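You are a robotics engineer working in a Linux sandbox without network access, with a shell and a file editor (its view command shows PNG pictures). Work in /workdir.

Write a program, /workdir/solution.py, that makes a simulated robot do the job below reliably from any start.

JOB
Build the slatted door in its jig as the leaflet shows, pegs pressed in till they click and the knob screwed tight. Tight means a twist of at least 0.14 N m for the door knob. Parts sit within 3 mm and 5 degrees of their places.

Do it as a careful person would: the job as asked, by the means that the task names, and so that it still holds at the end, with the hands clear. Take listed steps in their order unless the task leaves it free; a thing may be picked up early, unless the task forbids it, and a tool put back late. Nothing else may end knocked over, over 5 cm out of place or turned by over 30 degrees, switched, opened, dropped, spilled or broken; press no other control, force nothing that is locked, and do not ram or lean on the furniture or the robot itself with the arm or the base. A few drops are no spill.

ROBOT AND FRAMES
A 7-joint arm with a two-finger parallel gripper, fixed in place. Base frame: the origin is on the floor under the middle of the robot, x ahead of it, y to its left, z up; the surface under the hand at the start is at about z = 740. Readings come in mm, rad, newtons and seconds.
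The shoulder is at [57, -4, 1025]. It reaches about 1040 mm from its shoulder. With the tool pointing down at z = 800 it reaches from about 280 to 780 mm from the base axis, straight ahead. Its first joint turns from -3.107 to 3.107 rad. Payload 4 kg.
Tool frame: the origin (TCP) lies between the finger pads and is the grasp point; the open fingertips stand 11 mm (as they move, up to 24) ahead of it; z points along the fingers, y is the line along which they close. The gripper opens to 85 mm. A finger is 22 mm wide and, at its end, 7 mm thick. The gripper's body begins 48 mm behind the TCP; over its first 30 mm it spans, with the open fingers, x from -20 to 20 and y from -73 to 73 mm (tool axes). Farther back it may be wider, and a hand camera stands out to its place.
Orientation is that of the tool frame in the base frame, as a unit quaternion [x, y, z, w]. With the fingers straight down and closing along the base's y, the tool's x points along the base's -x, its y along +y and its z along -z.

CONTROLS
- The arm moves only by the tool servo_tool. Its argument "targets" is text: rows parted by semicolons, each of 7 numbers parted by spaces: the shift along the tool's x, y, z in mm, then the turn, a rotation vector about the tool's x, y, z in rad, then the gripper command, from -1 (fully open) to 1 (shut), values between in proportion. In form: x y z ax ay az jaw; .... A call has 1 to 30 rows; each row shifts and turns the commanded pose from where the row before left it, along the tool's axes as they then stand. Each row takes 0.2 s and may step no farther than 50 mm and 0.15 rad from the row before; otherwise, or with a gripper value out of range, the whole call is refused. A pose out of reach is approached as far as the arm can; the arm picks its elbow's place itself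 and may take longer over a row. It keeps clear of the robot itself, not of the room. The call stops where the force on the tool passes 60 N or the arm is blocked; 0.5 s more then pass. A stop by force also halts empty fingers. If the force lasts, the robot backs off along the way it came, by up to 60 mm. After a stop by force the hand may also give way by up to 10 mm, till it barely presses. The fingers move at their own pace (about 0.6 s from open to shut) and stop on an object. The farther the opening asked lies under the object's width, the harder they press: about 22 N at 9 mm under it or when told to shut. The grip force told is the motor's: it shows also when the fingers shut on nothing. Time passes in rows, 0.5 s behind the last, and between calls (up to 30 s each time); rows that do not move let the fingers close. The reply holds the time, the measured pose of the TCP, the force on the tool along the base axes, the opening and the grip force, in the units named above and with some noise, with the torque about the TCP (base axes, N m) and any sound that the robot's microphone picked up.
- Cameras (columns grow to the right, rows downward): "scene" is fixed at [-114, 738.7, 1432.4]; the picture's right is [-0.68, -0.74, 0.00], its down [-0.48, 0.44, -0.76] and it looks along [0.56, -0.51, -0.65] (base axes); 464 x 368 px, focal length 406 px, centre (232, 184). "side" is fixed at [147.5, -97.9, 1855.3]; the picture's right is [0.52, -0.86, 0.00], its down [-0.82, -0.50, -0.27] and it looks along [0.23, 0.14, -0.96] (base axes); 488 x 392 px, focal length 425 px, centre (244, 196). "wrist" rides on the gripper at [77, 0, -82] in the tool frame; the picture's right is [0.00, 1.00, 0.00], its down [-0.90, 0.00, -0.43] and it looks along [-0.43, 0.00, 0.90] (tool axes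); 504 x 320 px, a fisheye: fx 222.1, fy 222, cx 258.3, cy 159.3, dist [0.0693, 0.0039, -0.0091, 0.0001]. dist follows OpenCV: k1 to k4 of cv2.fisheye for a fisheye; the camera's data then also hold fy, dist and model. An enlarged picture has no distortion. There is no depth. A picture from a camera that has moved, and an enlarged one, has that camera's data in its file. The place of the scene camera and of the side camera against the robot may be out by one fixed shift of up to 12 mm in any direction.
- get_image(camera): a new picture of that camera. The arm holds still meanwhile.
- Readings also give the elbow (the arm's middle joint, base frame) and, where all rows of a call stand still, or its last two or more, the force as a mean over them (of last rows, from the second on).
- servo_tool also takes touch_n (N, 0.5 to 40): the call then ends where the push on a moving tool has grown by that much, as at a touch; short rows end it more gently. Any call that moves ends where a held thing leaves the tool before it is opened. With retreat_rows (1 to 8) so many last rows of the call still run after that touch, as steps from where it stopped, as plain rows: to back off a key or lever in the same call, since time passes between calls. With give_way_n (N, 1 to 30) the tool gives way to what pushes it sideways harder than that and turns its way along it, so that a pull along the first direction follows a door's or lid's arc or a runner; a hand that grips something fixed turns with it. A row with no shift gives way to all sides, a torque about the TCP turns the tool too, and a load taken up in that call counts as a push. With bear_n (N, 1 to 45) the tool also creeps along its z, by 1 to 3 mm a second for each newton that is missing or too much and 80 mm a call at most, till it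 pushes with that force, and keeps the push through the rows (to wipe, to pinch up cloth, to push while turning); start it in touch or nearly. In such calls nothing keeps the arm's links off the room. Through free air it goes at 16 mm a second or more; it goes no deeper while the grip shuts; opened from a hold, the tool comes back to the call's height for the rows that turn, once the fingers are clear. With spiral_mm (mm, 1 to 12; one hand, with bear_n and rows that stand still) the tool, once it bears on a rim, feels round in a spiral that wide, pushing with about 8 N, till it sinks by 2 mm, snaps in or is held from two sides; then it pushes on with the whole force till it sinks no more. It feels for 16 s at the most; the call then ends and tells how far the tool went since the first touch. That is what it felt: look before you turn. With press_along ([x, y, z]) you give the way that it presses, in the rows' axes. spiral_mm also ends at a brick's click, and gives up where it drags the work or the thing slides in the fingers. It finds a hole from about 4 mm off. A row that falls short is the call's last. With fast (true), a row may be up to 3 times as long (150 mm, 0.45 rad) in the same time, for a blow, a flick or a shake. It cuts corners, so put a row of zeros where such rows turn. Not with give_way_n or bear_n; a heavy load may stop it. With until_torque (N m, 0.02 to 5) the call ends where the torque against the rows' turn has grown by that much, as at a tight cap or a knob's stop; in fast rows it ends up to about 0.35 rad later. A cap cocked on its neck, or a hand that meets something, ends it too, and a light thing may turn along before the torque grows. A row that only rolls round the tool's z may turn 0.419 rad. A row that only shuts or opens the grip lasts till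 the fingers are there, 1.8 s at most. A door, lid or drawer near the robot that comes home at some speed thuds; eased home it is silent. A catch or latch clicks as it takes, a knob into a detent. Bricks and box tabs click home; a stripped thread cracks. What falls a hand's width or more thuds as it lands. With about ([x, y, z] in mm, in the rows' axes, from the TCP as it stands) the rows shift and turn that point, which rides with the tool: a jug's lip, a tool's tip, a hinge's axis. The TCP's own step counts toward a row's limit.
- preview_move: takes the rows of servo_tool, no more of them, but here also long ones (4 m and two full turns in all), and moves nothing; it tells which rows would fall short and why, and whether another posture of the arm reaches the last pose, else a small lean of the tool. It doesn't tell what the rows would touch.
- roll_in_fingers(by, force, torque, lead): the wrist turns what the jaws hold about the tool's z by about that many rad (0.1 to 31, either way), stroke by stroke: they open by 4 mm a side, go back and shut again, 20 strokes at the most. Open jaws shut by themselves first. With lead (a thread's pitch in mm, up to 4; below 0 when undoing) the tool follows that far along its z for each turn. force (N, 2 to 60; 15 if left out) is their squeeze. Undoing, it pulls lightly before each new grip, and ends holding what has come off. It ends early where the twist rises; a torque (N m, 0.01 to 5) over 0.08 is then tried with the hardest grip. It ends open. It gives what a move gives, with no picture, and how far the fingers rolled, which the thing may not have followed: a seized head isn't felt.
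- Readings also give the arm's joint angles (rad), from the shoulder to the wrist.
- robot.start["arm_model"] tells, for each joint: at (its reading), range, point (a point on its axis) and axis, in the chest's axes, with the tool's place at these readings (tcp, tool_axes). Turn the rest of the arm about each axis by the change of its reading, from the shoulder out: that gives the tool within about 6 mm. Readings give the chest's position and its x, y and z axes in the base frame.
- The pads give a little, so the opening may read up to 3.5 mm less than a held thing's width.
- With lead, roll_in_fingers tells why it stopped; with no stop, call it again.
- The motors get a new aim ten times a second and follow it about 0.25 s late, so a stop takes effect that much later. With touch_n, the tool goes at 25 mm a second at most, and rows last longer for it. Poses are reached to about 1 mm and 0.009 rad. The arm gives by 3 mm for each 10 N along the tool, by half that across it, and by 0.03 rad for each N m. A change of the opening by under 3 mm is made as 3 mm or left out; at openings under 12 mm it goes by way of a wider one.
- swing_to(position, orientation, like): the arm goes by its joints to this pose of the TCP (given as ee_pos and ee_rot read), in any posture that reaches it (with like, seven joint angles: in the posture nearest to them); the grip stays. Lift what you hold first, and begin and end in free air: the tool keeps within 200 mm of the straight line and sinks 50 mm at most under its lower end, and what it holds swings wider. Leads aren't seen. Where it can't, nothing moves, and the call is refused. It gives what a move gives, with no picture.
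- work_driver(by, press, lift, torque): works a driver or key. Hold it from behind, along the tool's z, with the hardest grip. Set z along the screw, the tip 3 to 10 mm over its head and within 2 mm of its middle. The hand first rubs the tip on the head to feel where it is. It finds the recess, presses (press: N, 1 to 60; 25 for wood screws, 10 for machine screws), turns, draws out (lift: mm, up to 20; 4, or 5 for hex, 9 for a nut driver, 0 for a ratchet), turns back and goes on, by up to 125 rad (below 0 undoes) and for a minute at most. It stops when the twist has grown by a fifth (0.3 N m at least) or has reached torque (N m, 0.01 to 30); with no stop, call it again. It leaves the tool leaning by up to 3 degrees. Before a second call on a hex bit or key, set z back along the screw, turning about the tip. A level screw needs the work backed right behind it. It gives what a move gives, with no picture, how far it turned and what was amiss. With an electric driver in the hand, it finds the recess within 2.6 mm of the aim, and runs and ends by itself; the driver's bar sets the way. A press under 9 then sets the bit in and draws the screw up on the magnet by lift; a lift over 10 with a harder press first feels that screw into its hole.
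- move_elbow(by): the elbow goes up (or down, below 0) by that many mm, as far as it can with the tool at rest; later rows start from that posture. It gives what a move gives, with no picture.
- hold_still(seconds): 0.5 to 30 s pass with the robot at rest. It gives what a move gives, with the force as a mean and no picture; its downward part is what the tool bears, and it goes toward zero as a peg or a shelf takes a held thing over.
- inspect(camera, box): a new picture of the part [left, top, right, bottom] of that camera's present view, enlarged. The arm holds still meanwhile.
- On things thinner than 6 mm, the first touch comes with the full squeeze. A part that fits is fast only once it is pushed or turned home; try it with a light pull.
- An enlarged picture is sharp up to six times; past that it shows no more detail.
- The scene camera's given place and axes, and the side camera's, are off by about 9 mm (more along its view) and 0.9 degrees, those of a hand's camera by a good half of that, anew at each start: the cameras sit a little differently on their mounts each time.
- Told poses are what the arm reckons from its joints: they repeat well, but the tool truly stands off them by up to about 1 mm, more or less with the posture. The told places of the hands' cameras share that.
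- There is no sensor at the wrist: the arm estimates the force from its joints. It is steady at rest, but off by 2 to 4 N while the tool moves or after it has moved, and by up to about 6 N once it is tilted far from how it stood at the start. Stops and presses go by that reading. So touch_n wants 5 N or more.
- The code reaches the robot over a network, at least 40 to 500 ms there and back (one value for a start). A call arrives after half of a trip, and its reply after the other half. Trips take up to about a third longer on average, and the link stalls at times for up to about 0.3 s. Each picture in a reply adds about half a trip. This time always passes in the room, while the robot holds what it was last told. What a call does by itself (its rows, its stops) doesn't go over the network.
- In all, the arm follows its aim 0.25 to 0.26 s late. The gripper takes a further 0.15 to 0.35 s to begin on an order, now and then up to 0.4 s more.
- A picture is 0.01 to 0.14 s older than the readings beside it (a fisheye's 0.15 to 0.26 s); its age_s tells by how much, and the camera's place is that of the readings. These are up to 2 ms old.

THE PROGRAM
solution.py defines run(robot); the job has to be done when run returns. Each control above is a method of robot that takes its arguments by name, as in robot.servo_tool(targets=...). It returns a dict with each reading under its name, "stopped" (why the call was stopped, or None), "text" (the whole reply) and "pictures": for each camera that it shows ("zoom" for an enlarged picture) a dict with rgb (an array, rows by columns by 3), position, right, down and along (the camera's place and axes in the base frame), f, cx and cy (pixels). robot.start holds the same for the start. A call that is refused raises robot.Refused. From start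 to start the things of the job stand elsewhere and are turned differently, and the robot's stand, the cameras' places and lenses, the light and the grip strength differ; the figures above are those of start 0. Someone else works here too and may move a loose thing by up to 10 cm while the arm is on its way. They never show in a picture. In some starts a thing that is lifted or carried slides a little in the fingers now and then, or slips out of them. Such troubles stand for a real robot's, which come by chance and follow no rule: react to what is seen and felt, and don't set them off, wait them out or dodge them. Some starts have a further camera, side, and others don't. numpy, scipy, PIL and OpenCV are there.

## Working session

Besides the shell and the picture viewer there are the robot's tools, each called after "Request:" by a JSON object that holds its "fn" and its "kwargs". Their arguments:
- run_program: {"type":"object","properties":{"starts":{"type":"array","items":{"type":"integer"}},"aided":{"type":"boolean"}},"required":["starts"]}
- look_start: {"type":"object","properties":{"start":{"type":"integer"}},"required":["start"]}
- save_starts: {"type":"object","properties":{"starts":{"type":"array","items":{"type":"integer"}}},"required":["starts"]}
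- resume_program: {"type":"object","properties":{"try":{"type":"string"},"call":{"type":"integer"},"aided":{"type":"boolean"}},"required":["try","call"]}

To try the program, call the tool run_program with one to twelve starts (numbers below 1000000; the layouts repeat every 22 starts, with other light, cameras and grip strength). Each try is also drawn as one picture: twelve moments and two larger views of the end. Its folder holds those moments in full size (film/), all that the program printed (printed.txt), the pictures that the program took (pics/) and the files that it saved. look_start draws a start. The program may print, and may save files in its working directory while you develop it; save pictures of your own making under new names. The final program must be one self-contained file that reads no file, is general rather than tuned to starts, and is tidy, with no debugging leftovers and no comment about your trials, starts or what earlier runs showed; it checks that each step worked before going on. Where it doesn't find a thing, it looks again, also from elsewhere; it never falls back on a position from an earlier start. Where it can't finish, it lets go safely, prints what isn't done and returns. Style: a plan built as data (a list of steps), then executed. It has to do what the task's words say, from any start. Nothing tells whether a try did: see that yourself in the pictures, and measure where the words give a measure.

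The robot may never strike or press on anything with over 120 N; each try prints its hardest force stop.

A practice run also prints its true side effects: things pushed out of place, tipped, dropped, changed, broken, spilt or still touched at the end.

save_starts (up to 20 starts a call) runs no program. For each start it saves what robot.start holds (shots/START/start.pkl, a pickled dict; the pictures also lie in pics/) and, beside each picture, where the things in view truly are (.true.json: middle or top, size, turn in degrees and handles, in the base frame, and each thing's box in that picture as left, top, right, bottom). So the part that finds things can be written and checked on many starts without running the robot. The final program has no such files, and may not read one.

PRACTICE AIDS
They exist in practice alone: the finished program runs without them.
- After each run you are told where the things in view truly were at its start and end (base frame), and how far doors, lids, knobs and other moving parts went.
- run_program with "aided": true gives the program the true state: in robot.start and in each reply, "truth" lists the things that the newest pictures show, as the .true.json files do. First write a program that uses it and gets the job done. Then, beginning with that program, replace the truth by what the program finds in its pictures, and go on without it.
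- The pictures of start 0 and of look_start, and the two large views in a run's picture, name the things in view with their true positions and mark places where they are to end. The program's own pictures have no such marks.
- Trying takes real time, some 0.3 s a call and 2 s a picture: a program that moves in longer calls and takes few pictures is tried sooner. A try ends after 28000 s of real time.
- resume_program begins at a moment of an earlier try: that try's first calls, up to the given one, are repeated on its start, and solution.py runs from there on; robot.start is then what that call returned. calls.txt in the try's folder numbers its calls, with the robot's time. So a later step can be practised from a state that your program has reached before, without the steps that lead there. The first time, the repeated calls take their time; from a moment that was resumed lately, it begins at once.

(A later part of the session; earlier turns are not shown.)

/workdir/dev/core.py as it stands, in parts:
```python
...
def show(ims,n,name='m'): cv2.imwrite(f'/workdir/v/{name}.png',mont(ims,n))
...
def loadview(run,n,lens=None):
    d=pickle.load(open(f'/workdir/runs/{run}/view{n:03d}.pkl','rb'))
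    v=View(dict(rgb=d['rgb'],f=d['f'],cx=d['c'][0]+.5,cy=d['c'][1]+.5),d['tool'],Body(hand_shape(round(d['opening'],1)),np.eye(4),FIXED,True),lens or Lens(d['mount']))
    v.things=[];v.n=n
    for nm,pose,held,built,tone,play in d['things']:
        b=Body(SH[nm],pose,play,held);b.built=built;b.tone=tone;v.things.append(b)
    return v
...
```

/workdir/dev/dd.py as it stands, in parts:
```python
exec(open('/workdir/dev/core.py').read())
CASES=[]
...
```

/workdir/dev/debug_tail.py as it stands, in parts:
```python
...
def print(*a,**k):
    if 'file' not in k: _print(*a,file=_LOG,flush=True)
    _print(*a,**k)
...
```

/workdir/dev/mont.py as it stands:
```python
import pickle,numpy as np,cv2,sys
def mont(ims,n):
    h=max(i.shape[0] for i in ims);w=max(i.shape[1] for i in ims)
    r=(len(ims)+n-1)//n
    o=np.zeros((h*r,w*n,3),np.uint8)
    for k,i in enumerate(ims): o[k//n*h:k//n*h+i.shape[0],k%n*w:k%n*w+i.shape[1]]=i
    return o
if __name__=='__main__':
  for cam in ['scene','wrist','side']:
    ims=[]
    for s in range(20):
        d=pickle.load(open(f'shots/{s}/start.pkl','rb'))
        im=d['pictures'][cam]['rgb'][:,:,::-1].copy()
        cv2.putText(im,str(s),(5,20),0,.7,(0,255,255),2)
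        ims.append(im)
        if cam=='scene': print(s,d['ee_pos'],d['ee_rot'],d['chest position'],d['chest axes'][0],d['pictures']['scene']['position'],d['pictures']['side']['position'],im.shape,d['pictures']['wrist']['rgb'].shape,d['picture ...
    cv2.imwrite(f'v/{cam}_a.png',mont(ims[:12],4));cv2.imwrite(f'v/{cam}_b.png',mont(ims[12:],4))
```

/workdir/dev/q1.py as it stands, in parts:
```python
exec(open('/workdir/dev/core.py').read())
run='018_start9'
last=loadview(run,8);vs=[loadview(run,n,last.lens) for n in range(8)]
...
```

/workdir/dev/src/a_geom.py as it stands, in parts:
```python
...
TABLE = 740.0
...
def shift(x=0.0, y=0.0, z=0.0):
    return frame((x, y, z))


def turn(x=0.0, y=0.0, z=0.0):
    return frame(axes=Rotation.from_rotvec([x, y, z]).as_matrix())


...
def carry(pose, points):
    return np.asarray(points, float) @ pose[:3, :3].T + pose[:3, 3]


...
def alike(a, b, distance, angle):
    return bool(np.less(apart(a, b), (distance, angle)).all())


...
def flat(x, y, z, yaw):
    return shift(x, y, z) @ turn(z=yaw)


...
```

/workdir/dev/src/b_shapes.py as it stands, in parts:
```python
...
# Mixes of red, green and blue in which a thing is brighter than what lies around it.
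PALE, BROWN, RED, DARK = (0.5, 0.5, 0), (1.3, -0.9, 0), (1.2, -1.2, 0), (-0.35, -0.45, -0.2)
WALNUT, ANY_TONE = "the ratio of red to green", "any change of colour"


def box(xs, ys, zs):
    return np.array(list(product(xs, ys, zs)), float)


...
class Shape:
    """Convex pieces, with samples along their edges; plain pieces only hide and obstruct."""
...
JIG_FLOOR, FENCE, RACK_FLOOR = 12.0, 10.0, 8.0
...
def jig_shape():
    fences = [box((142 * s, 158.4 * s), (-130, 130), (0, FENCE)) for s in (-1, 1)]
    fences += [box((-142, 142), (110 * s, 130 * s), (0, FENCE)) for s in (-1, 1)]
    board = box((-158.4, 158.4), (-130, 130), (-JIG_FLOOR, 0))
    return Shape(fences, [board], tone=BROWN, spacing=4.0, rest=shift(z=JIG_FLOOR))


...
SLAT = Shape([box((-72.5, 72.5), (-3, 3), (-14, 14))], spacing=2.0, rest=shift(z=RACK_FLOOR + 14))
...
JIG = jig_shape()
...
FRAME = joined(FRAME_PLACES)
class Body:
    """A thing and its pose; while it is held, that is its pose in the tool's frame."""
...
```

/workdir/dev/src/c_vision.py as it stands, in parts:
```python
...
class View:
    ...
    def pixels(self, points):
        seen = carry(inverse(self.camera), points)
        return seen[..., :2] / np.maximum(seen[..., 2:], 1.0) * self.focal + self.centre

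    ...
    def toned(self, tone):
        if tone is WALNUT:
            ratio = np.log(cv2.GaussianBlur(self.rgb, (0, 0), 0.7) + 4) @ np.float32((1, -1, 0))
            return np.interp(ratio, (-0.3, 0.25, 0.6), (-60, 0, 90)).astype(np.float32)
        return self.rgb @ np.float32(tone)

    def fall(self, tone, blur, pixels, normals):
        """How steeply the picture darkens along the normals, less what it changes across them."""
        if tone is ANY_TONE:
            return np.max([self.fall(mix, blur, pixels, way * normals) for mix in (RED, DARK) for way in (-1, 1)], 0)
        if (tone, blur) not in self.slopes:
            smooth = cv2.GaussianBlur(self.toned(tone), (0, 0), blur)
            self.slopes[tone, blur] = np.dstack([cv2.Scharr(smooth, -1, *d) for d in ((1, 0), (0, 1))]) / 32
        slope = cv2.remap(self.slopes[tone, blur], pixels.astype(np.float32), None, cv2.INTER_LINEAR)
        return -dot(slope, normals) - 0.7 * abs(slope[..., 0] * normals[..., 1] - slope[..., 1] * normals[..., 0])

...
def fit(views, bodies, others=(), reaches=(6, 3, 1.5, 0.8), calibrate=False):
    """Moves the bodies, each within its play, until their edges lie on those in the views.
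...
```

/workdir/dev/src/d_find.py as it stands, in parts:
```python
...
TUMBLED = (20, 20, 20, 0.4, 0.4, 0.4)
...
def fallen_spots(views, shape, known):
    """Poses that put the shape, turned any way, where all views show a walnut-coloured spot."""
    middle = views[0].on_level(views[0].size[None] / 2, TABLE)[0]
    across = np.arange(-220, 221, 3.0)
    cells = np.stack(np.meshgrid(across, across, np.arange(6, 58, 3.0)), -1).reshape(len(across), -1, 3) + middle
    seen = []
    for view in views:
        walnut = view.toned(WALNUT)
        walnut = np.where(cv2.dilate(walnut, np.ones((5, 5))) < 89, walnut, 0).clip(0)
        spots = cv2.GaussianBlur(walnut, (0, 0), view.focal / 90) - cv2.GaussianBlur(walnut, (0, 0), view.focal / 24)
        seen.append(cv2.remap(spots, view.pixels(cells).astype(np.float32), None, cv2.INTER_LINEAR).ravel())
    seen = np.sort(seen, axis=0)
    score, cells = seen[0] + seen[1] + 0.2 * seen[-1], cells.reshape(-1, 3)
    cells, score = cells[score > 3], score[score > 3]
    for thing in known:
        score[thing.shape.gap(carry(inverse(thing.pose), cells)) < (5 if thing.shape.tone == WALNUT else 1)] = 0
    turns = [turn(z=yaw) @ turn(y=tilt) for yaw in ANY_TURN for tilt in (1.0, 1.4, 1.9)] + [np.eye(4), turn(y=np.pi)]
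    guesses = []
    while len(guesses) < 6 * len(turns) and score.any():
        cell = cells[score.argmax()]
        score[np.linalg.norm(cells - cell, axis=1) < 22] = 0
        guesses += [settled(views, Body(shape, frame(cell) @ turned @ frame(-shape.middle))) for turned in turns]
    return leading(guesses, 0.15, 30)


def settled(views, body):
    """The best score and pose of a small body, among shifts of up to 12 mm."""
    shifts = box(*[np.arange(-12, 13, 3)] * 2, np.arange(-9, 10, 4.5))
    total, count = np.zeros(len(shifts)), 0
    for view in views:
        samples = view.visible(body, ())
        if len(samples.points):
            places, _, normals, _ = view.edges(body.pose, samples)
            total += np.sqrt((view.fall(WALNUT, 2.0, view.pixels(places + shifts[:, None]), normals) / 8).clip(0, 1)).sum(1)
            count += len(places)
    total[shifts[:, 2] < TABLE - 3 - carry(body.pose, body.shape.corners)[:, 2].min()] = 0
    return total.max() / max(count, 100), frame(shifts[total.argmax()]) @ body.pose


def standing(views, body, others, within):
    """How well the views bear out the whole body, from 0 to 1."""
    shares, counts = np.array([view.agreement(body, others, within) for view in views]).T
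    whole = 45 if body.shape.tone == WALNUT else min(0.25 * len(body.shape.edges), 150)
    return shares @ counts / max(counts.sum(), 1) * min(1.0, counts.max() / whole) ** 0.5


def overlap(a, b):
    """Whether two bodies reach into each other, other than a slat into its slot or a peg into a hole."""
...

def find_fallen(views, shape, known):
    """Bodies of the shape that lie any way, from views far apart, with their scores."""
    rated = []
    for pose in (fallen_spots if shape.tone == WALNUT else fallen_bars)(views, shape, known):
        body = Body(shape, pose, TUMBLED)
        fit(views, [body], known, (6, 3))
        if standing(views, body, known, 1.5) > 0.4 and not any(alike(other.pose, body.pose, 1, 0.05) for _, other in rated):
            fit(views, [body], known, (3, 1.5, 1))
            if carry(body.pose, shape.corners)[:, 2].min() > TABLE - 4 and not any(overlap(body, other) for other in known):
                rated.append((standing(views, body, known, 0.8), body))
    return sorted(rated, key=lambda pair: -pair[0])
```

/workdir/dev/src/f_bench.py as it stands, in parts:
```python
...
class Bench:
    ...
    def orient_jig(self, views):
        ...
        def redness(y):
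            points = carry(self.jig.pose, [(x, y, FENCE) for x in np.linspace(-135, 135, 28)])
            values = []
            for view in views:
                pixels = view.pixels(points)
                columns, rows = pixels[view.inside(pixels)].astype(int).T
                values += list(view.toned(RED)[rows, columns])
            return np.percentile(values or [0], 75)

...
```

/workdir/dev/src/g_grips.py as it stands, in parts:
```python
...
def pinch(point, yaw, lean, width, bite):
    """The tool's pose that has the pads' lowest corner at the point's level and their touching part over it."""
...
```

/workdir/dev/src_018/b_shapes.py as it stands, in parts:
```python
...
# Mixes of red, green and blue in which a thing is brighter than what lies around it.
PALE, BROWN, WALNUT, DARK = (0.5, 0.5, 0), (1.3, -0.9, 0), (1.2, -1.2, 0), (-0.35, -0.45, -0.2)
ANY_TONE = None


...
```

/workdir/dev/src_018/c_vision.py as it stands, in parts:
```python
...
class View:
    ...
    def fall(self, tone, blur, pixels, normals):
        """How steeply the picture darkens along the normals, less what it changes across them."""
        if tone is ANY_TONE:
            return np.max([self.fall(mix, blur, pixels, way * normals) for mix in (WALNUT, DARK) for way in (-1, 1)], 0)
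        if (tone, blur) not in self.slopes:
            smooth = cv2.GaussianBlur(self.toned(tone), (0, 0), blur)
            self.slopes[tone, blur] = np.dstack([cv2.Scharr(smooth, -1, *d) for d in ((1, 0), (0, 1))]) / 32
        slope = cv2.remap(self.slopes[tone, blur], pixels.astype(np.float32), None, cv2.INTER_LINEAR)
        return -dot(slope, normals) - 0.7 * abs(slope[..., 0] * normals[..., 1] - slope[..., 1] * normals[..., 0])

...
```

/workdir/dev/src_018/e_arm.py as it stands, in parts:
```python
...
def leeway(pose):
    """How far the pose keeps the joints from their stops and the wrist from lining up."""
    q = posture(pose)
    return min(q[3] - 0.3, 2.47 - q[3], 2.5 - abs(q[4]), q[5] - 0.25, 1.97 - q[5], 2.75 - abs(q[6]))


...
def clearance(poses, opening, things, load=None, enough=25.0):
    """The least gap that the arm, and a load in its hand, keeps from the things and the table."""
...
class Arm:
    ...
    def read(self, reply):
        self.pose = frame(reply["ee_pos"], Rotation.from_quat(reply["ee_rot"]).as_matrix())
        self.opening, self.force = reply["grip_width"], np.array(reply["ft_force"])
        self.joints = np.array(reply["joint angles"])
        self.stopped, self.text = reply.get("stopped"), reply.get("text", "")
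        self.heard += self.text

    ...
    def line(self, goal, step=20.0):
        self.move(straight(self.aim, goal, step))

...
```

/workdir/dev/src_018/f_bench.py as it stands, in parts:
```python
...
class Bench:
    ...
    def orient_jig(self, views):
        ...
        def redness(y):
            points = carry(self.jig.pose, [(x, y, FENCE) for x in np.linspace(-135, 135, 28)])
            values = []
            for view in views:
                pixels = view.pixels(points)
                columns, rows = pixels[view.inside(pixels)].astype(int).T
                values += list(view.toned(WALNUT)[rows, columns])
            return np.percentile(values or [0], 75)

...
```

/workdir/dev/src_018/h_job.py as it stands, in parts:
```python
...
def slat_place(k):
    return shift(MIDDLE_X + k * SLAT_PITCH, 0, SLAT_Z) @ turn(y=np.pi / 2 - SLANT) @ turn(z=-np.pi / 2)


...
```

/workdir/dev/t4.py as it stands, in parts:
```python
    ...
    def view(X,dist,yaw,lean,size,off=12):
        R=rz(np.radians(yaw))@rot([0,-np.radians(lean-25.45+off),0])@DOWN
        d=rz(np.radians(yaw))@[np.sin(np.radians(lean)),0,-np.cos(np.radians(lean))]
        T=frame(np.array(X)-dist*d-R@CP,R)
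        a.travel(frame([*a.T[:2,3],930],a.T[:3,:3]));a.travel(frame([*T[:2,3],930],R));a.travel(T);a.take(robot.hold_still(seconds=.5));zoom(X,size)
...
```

View /workdir/v/m.png

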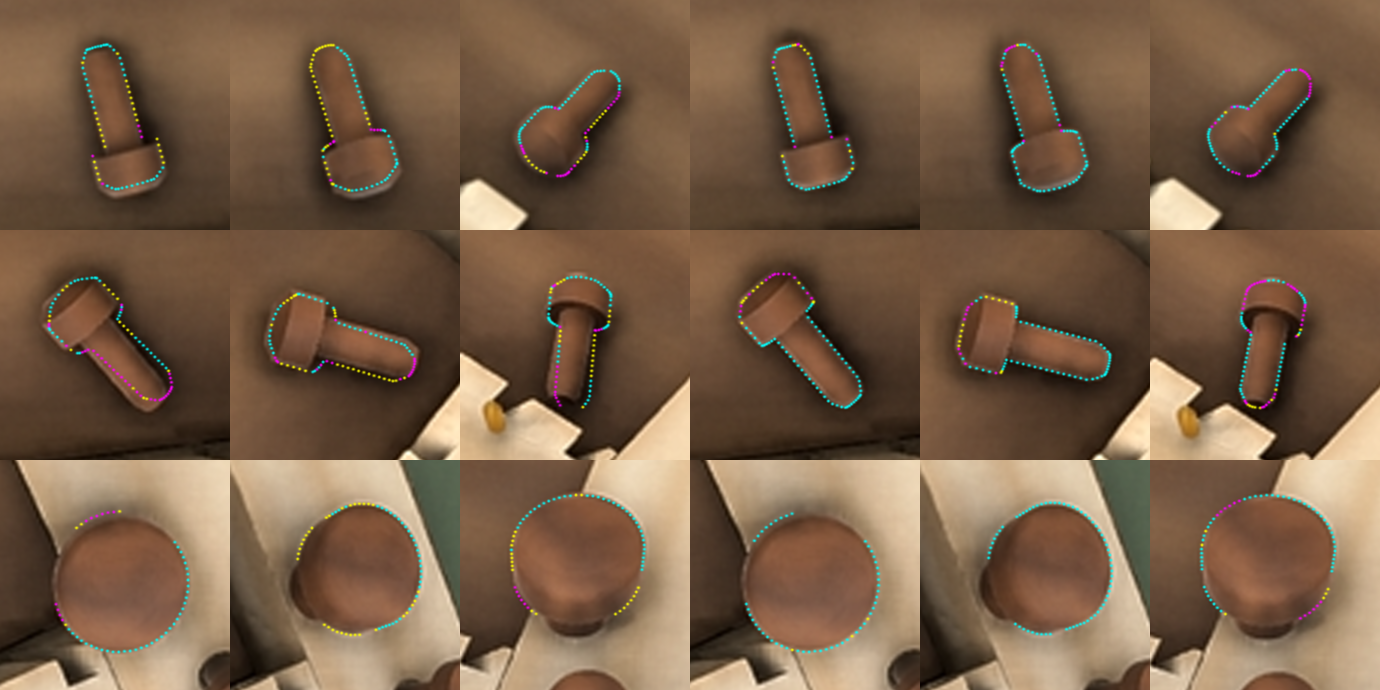

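```bash
cd /workdir; python3 - <<'E'
p='/workdir/dev/src/b_shapes.py';s=open(p).read()
s=s.replace('''PALE, BROWN, RED, DARK = (0.5, 0.5, 0), (1.3, -0.9, 0), (1.2, -1.2, 0), (-0.35, -0.45, -0.2)
WALNUT, ANY_TONE = "the ratio of red to green", "any change of colour"
''','''PALE, BROWN, WALNUT, DARK = (0.5, 0.5, 0), (1.3, -0.9, 0), (1.2, -1.2, 0), (-0.35, -0.45, -0.2)
RUDDY, ANY_TONE = "the ratio of red to green", "any change of colour"
''')
open(p,'w').write(s)
p='/workdir/dev/src/c_vision.py';s=open(p).read()
s=s.replace("if tone is WALNUT:","if tone is RUDDY:").replace("for mix in (RED, DARK)","for mix in (WALNUT, DARK)")
open(p,'w').write(s)
p='/workdir/dev/src/f_bench.py';s=open(p).read()
s=s.replace("view.toned(RED)[rows, columns]","view.toned(WALNUT)[rows, columns]")
open(p,'w').write(s)
p='/workdir/dev/src/d_find.py';s=open(p).read()
s=s.replace("walnut = view.toned(WALNUT)","walnut = view.toned(RUDDY)").replace("view.fall(WALNUT, 2.0","view.fall(RUDDY, 2.0")
old=s[s.index("def find_fallen("):]
s=s.replace(old,'''def find_fallen(views, shape, known):
    """Bodies of the shape that lie any way, from views far apart, with their scores."""
    rated, tones = [], (RUDDY, ANY_TONE) if shape.tone == WALNUT else (PALE, PALE)
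    for pose in (fallen_spots if shape.tone == WALNUT else fallen_bars)(views, shape, known):
        body, score = Body(shape, pose, TUMBLED), 0.0
        for body.tone in tones:
            fit(views, [body], known, (3, 1.5, 1) if score else (6, 3, 2))
            score += standing(views, body, known, 0.8 if score else 1.5) / 2
            if score < 0.2 or any(alike(other.pose, body.pose, 1, 0.05) for _, other in rated):
                break
        else:
            sunk = carry(body.pose, shape.corners)[:, 2].min() < TABLE - 4 or any(overlap(body, other) for other in known)
            rated.append((score - 0.22 * sunk, body))
    return sorted(rated, key=lambda pair: -pair[0])


''')
open(p,'w').write(s)
E
(python3 dev/q3.py 0 > /tmp/a.txt 2>&1 & python3 dev/q3.py 1 > /tmp/b.txt 2>&1; wait); sort -n /tmp/a.txt /tmp/b.txt | awk '$4<0.9 || $6>0.7' | cut -c1-100
cat > dev/q7.py <<'E'
exec(open('/workdir/dev/core.py').read())
ims=[]
for n in (6,7):
    v=loadview('018_start9',n);j=[t for t in loadview('018_start9',8).things if t.shape is JIG][0]
    xs,ys=np.meshgrid(np.arange(-160,160,.5),np.arange(130,-130,-.5))
    px=v.pixels(carry(j.pose,np.dstack([xs,ys,0*xs+4.3]))).astype(np.float32)
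    im=(cv2.remap(v.rgb,px,None,cv2.INTER_CUBIC)*1.8).clip(0,255).astype(np.uint8)[:,:,::-1].copy()
    for x in range(-140,141,20): cv2.putText(im,str(x),(2*(x+160)-10,275),0,.35,(0,255,255));cv2.line(im,(2*(x+160),255),(2*(x+160),262),(0,255,255))
    for y in range(-100,101,20): cv2.putText(im,str(y),(330,2*(130-y)+4),0,.35,(0,255,255));cv2.line(im,(316,2*(130-y)),(324,2*(130-y)),(0,255,255))
    ims.append(im)
show(ims,2)
E
python3 dev/q7.py
```

```text
 1 PEG          5.1s 0.99 rival 0.76 truth 109.8 moved 38 z 8.9 up [-0.99 -0.06  0.16]
 5 SLAT        12.2s 0.99 rival 0.78 truth 2.5 moved 70 z 30.9 up [-0.   -0.01  1.  ]
 6 KNOB         5.0s 0.92 rival 0.72 truth -1.0 moved 36 z 57.2 up [-0.02  0.02  1.  ]
 9 PEG          4.5s 0.89 rival 0.69 truth 2.7 moved 67 z 10.1 up [-0.95  0.28  0.16]
12 KNOB         5.1s 0.89 rival 0.56 truth -1.0 moved 14 z 14.6 up [-0.81  0.41  0.42]
14 SLAT         5.9s 0.88 rival 0.44 truth 0.9 moved 29 z 46.7 up [-0.16  0.99 -0.06]
15 SLAT         6.2s 0.98 rival 0.77 truth 0.8 moved 39 z 20.7 up [ 0.  1. -0.]
16 STRIP        8.4s 0.91 rival 0.76 truth 0.5 moved 26 z 53.6 up [ 0.06 -0.08 -0.99]
17 STRIP        4.4s 0.98 rival 0.77 truth 0.8 moved 3 z 4.8 up [ 0. -0. -1.]
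18 KNOB         4.9s 1.00 rival 0.84 truth -1.0 moved 37 z 14.7 up [0.02 0.   1.  ]
20 PEG          4.4s 0.97 rival 0.71 truth 81.9 moved 74 z 8.4 up [-0.98  0.15  0.16]
21 PEG          3.9s 0.79 rival 0.48 truth 0.3 moved 33 z 24.0 up [-0.88  0.44  0.17]
23 SLAT         8.2s 0.66 rival 0.50 truth 1.3 moved 30 z 40.3 up [ 0.3   0.95 -0.06]
24 SLAT         8.3s 0.95 rival 0.75 truth 1.3 moved 88 z 33.7 up [-0.21  0.98 -0.05]
25 PEG          4.2s 0.97 rival 0.71 truth 0.8 moved 63 z 8.2 up [-0.97 -0.18  0.17]
26 PEG          4.6s 0.84 rival 0.74 truth 1.6 moved 1 z 52.1 up [-0.08 -0.01  1.  ]
27 KNOB         4.9s 1.00 rival 0.90 truth -1.0 moved 29 z 14.6 up [-0.    0.04  1.  ]
29 SLAT        10.4s 0.98 rival 0.77 truth 1.1 moved 58 z 21.0 up [0.   0.01 1.  ]
31 STRIP        8.4s 0.99 rival 0.88 truth 1.4 moved 81 z 51.7 up [-0.    0.04 -1.  ]
33 KNOB         4.0s 0.20 rival 0.18 truth -1.0 moved 142 z 31.5 up [-0.87 -0.14 -0.48]
35 SLAT         7.9s 0.86 rival 0.67 truth 1.1 moved 74 z 30.0 up [ 0.36  0.92 -0.14]
36 SLAT         8.0s 0.91 rival 0.72 truth 1.1 moved 89 z 17.3 up [-0.14  0.93  0.35]
37 STRIP        8.1s 0.99 rival 0.88 truth 1.0 moved 18 z 20.9 up [-0.14  0.23 -0.96]
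41 KNOB         4.8s 1.00 rival 0.72 truth -1.0 moved 79 z 14.2 up [-0.   -0.03 -1.  ]
43 PEG          5.2s 0.99 rival 0.72 truth 89.4 moved 110 z 8.0 up [-0.98 -0.1   0.17]
44 PEG          4.7s 0.99 rival 0.76 truth 0.5 moved 52 z 7.6 up [-0.95 -0.28  0.16]
45 PEG          4.3s 0.98 rival 0.77 truth 0.4 moved 50 z 8.4 up [-0.95  0.27  0.16]
46 PEG          4.3s 0.71 rival 0.50 truth 261.1 moved 56 z 23.6 up [-0.92  0.36  0.13]
48 SLAT         8.4s 0.78 rival 0.62 truth 0.8 moved 45 z 41.4 up [0.25 0.87 0.43]
49 SLAT        11.5s 0.98 rival 0.77 truth 1.1 moved 63 z 32.0 up [ 0. -0.  1.]
```

View /workdir/v/m.png

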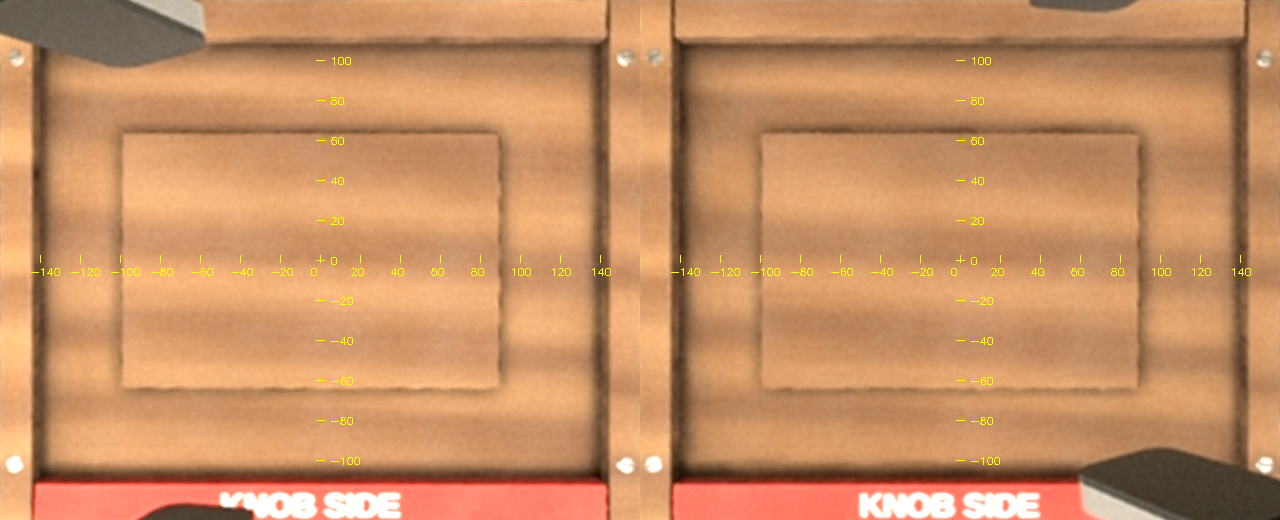

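```bash
cd /workdir; python3 - <<'E'
p='/workdir/dev/src/b_shapes.py';s=open(p).read()
if 'panel' not in s:
    s=s.replace('''    board = box((-158.4, 158.4), (-130, 130), (-JIG_FLOOR, 0))
    return Shape(fences, [board],''','''    board, panel = box((-158.4, 158.4), (-130, 130), (-JIG_FLOOR, 0)), box((-99.5, 89.5), (-63.5, 63.5), (0, 4))
    return Shape(fences, [board, panel],''')
open(p,'w').write(s)
E
grep -n panel dev/src/b_shapes.py; grep -c find_fallen dev/src/d_find.py; cat > dev/q8.py <<'E'
exec(open('/workdir/dev/core.py').read())
J=flat(500,0,752,-np.pi/2)
for k in (-3,-2,1,3):
    things=[Body(JIG,J),Body(FRAME,J)]+[Body(SLAT,J@slat_place(j)) for j in range(-3,k)]
    seat=J@slat_place(k)
    print('k',k,seat[2,:3])
    r=np.pi/2 if (seat@turn(x=np.pi/2))[2,2]>0 else -np.pi/2
    for bite in (5,3.5):
      hold=turn(x=r)@pinch(np.array([0,0,3-bite]),0,0,28,bite)
      for tilt in (0,.1):
        for rel in (2,4):
            print('  bite',bite,'tilt',tilt,'rel',rel,[('%d:%.1f'%(sh,clearance([seat@shift(z=sh-14)@turn(x=-np.sign(r)*tilt)@shift(z=14)@hold],28+2*rel,things,enough=6))) for sh in (19,21,23,25,27,29)],'lee %.2f %.2f'%(leeway(seat@shift(z=25)@hold),leeway(seat@shift(z=25)@hold@turn(z=np.pi))))
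E
python3 dev/q8.py
```

```text
120:    board, panel = box((-158.4, 158.4), (-130, 130), (-JIG_FLOOR, 0)), box((-99.5, 89.5), (-63.5, 63.5), (0, 4))
121:    return Shape(fences, [board, panel], tone=BROWN, spacing=4.0, rest=shift(z=JIG_FLOOR))
1
k -3 [-0.   -0.64  0.77]
  bite 5 tilt 0 rel 2 ['19:-6.6', '21:-5.0', '23:-3.5', '25:-2.0', '27:-0.4', '29:1.1'] lee 0.64 0.64
  bite 5 tilt 0 rel 4 ['19:-7.2', '21:-6.3', '23:-4.8', '25:-3.4', '27:-2.2', '29:-0.9'] lee 0.64 0.64
  bite 5 tilt 0.1 rel 2 ['19:-3.8', '21:-2.3', '23:-0.7', '25:0.7', '27:2.0', '29:3.2'] lee 0.64 0.64
  bite 5 tilt 0.1 rel 4 ['19:-5.9', '21:-4.4', '23:-2.8', '25:-1.3', '27:0.2', '29:1.5'] lee 0.64 0.64
  bite 3.5 tilt 0 rel 2 ['19:-5.6', '21:-4.1', '23:-2.5', '25:-1.0', '27:0.5', '29:2.0'] lee 0.64 0.64
  bite 3.5 tilt 0 rel 4 ['19:-7.3', '21:-6.2', '23:-4.7', '25:-3.1', '27:-1.6', '29:-0.1'] lee 0.64 0.64
  bite 3.5 tilt 0.1 rel 2 ['19:-4.2', '21:-2.9', '23:-1.7', '25:-0.4', '27:0.9', '29:2.2'] lee 0.64 0.64
  bite 3.5 tilt 0.1 rel 4 ['19:-5.9', '21:-4.7', '23:-3.4', '25:-2.1', '27:-0.7', '29:0.9'] lee 0.64 0.64
k -2 [-0.   -0.64  0.77]
  bite 5 tilt 0 rel 2 ['19:-6.5', '21:-4.9', '23:-3.4', '25:-1.9', '27:-0.4', '29:1.2'] lee 0.69 0.66
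  bite 5 tilt 0 rel 4 ['19:-7.4', '21:-6.2', '23:-4.7', '25:-3.1', '27:-1.6', '29:-0.3'] lee 0.69 0.66
  bite 5 tilt 0.1 rel 2 ['19:-2.5', '21:-2.5', '23:-2.1', '25:-0.1', '27:1.8', '29:3.8'] lee 0.69 0.66
  bite 5 tilt 0.1 rel 4 ['19:-2.9', '21:-2.9', '23:-2.9', '25:-2.1', '27:-0.1', '29:1.9'] lee 0.69 0.66
  bite 3.5 tilt 0 rel 2 ['19:-5.5', '21:-4.0', '23:-2.5', '25:-2.0', '27:-0.0', '29:1.6'] lee 0.68 0.66
  bite 3.5 tilt 0 rel 4 ['19:-6.8', '21:-5.2', '23:-3.7', '25:-3.0', '27:-2.0', '29:-0.0'] lee 0.68 0.66
  bite 3.5 tilt 0.1 rel 2 ['19:-2.0', '21:-2.0', '23:-2.0', '25:-0.0', '27:2.0', '29:3.9'] lee 0.68 0.66
  bite 3.5 tilt 0.1 rel 4 ['19:-1.4', '21:-1.4', '23:-1.4', '25:-1.4', '27:0.0', '29:2.0'] lee 0.68 0.66
k 1 [-0.   -0.64  0.77]
  bite 5 tilt 0 rel 2 ['19:-2.8', '21:-2.8', '23:-1.9', '25:-1.0', '27:-0.4', '29:1.1'] lee 0.77 0.68
  bite 5 tilt 0 rel 4 ['19:-2.2', '21:-2.2', '23:-1.9', '25:-1.8', '27:-1.5', '29:-0.3'] lee 0.77 0.68
  bite 5 tilt 0.1 rel 2 ['19:-2.5', '21:-2.5', '23:-2.1', '25:-0.1', '27:1.8', '29:3.8'] lee 0.77 0.68
  bite 5 tilt 0.1 rel 4 ['19:-2.9', '21:-2.9', '23:-2.9', '25:-2.1', '27:-0.1', '29:1.9'] lee 0.77 0.68
  bite 3.5 tilt 0 rel 2 ['19:-2.7', '21:-2.5', '23:-2.5', '25:-2.0', '27:-0.0', '29:1.6'] lee 0.77 0.68
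  bite 3.5 tilt 0 rel 4 ['19:-3.0', '21:-3.0', '23:-3.0', '25:-3.0', '27:-2.0', '29:-0.0'] lee 0.77 0.68
  bite 3.5 tilt 0.1 rel 2 ['19:-2.0', '21:-2.0', '23:-2.0', '25:-0.0', '27:2.0', '29:3.9'] lee 0.77 0.68
  bite 3.5 tilt 0.1 rel 4 ['19:-1.4', '21:-1.4', '23:-1.4', '25:-1.4', '27:0.0', '29:2.0'] lee 0.77 0.68
k 3 [-0.   -0.64  0.77]
  bite 5 tilt 0 rel 2 ['19:-2.8', '21:-2.8', '23:-1.9', '25:-1.0', '27:-0.4', '29:1.1'] lee 0.69 0.69
  bite 5 tilt 0 rel 4 ['19:-2.2', '21:-2.2', '23:-1.9', '25:-1.8', '27:-1.5', '29:-0.3'] lee 0.69 0.69
  bite 5 tilt 0.1 rel 2 ['19:-2.5', '21:-2.5', '23:-2.1', '25:-0.1', '27:1.8', '29:3.8'] lee 0.69 0.69
  bite 5 tilt 0.1 rel 4 ['19:-2.9', '21:-2.9', '23:-2.9', '25:-2.1', '27:-0.1', '29:1.9'] lee 0.69 0.69
  bite 3.5 tilt 0 rel 2 ['19:-2.7', '21:-2.5', '23:-2.5', '25:-2.0', '27:-0.0', '29:1.6'] lee 0.69 0.69
  bite 3.5 tilt 0 rel 4 ['19:-3.0', '21:-3.0', '23:-3.0', '25:-3.0', '27:-2.0', '29:-0.0'] lee 0.69 0.69
  bite 3.5 tilt 0.1 rel 2 ['19:-2.0', '21:-2.0', '23:-2.0', '25:-0.0', '27:2.0', '29:3.9'] lee 0.69 0.69
  bite 3.5 tilt 0.1 rel 4 ['19:-1.4', '21:-1.4', '23:-1.4', '25:-1.4', '27:0.0', '29:2.0'] lee 0.69 0.69
```

```bash
cd /workdir; grep -h "proud\|press" runs/014_start1/log.txt | cut -c1-110 | tail -24; grep -h "roll\|twist" runs/017_start1/log.txt | cut -c1-420 | tail -5; grep -i -h "knob" runs/017_start1/printed.txt | cut -c1-300 | tail -3; grep -h "snap" runs/014_start1/log.txt | cut -c1-200
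```

```text
   proud -0.1 short 0
   proud 0.2 short 0
   proud 13.5 short 12
   press [-0.6 -0.3  3.1] [ 0.85  0.66 -0.59] stopped in row 27: the force on the tool
   proud 13.6 short 12
   press [-7.7 -1.  28.1] [ 0.92  0.49 -0.62] None
   proud 15.0 short 12
   press [-7.6  2.9 28.7] [-0.05  1.04  0.23] None
   proud 12.6 short 12
   press [-2.3 -0.4  4.4] [-0.83 -1.6  -0.41] stopped in row 26: the force on the tool
   proud 3.8 short 3
   proud 4.0 short 3
   proud 4.5 short 3
   proud 3.4 short 3
   proud 3.6 short 3
   proud 8.3 short 7
   proud 24.3 short 23.5
   proud -0.5 short 0
   press [-5.4 -0.2 25.2] [-0.09  0.21 -0.67] None
   press [-6.3  0.9 23.4] [ 0.38  0.13 -1.17] None
   proud -0.3 short 0
   press [-2.2  0.2  0.2] [-0.02 -0.39 -1.07] stopped in row 25: the force on the tool
   press [-1.7 -0.6  1.9] [-0.58 -0.58 -1.13] stopped in row 25: the force on the tool
   proud 8.5 short 3
   [229.6] [345.5, 15.8, 816.1] 0.0 heard: snap | stopped in row 27: TOUCH
   [267.6] [519.4, 16.0, 815.7] 0.0 heard: snap
   [316.5] [519.9, -221.6, 815.6] 0.0 heard: snap
   [383.9] [344.9, -223.0, 816.1] 0.0 heard: snap | stopped in row 26: TOUCHgrep: runs/017_start1/log.txt: No such file or directory
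```

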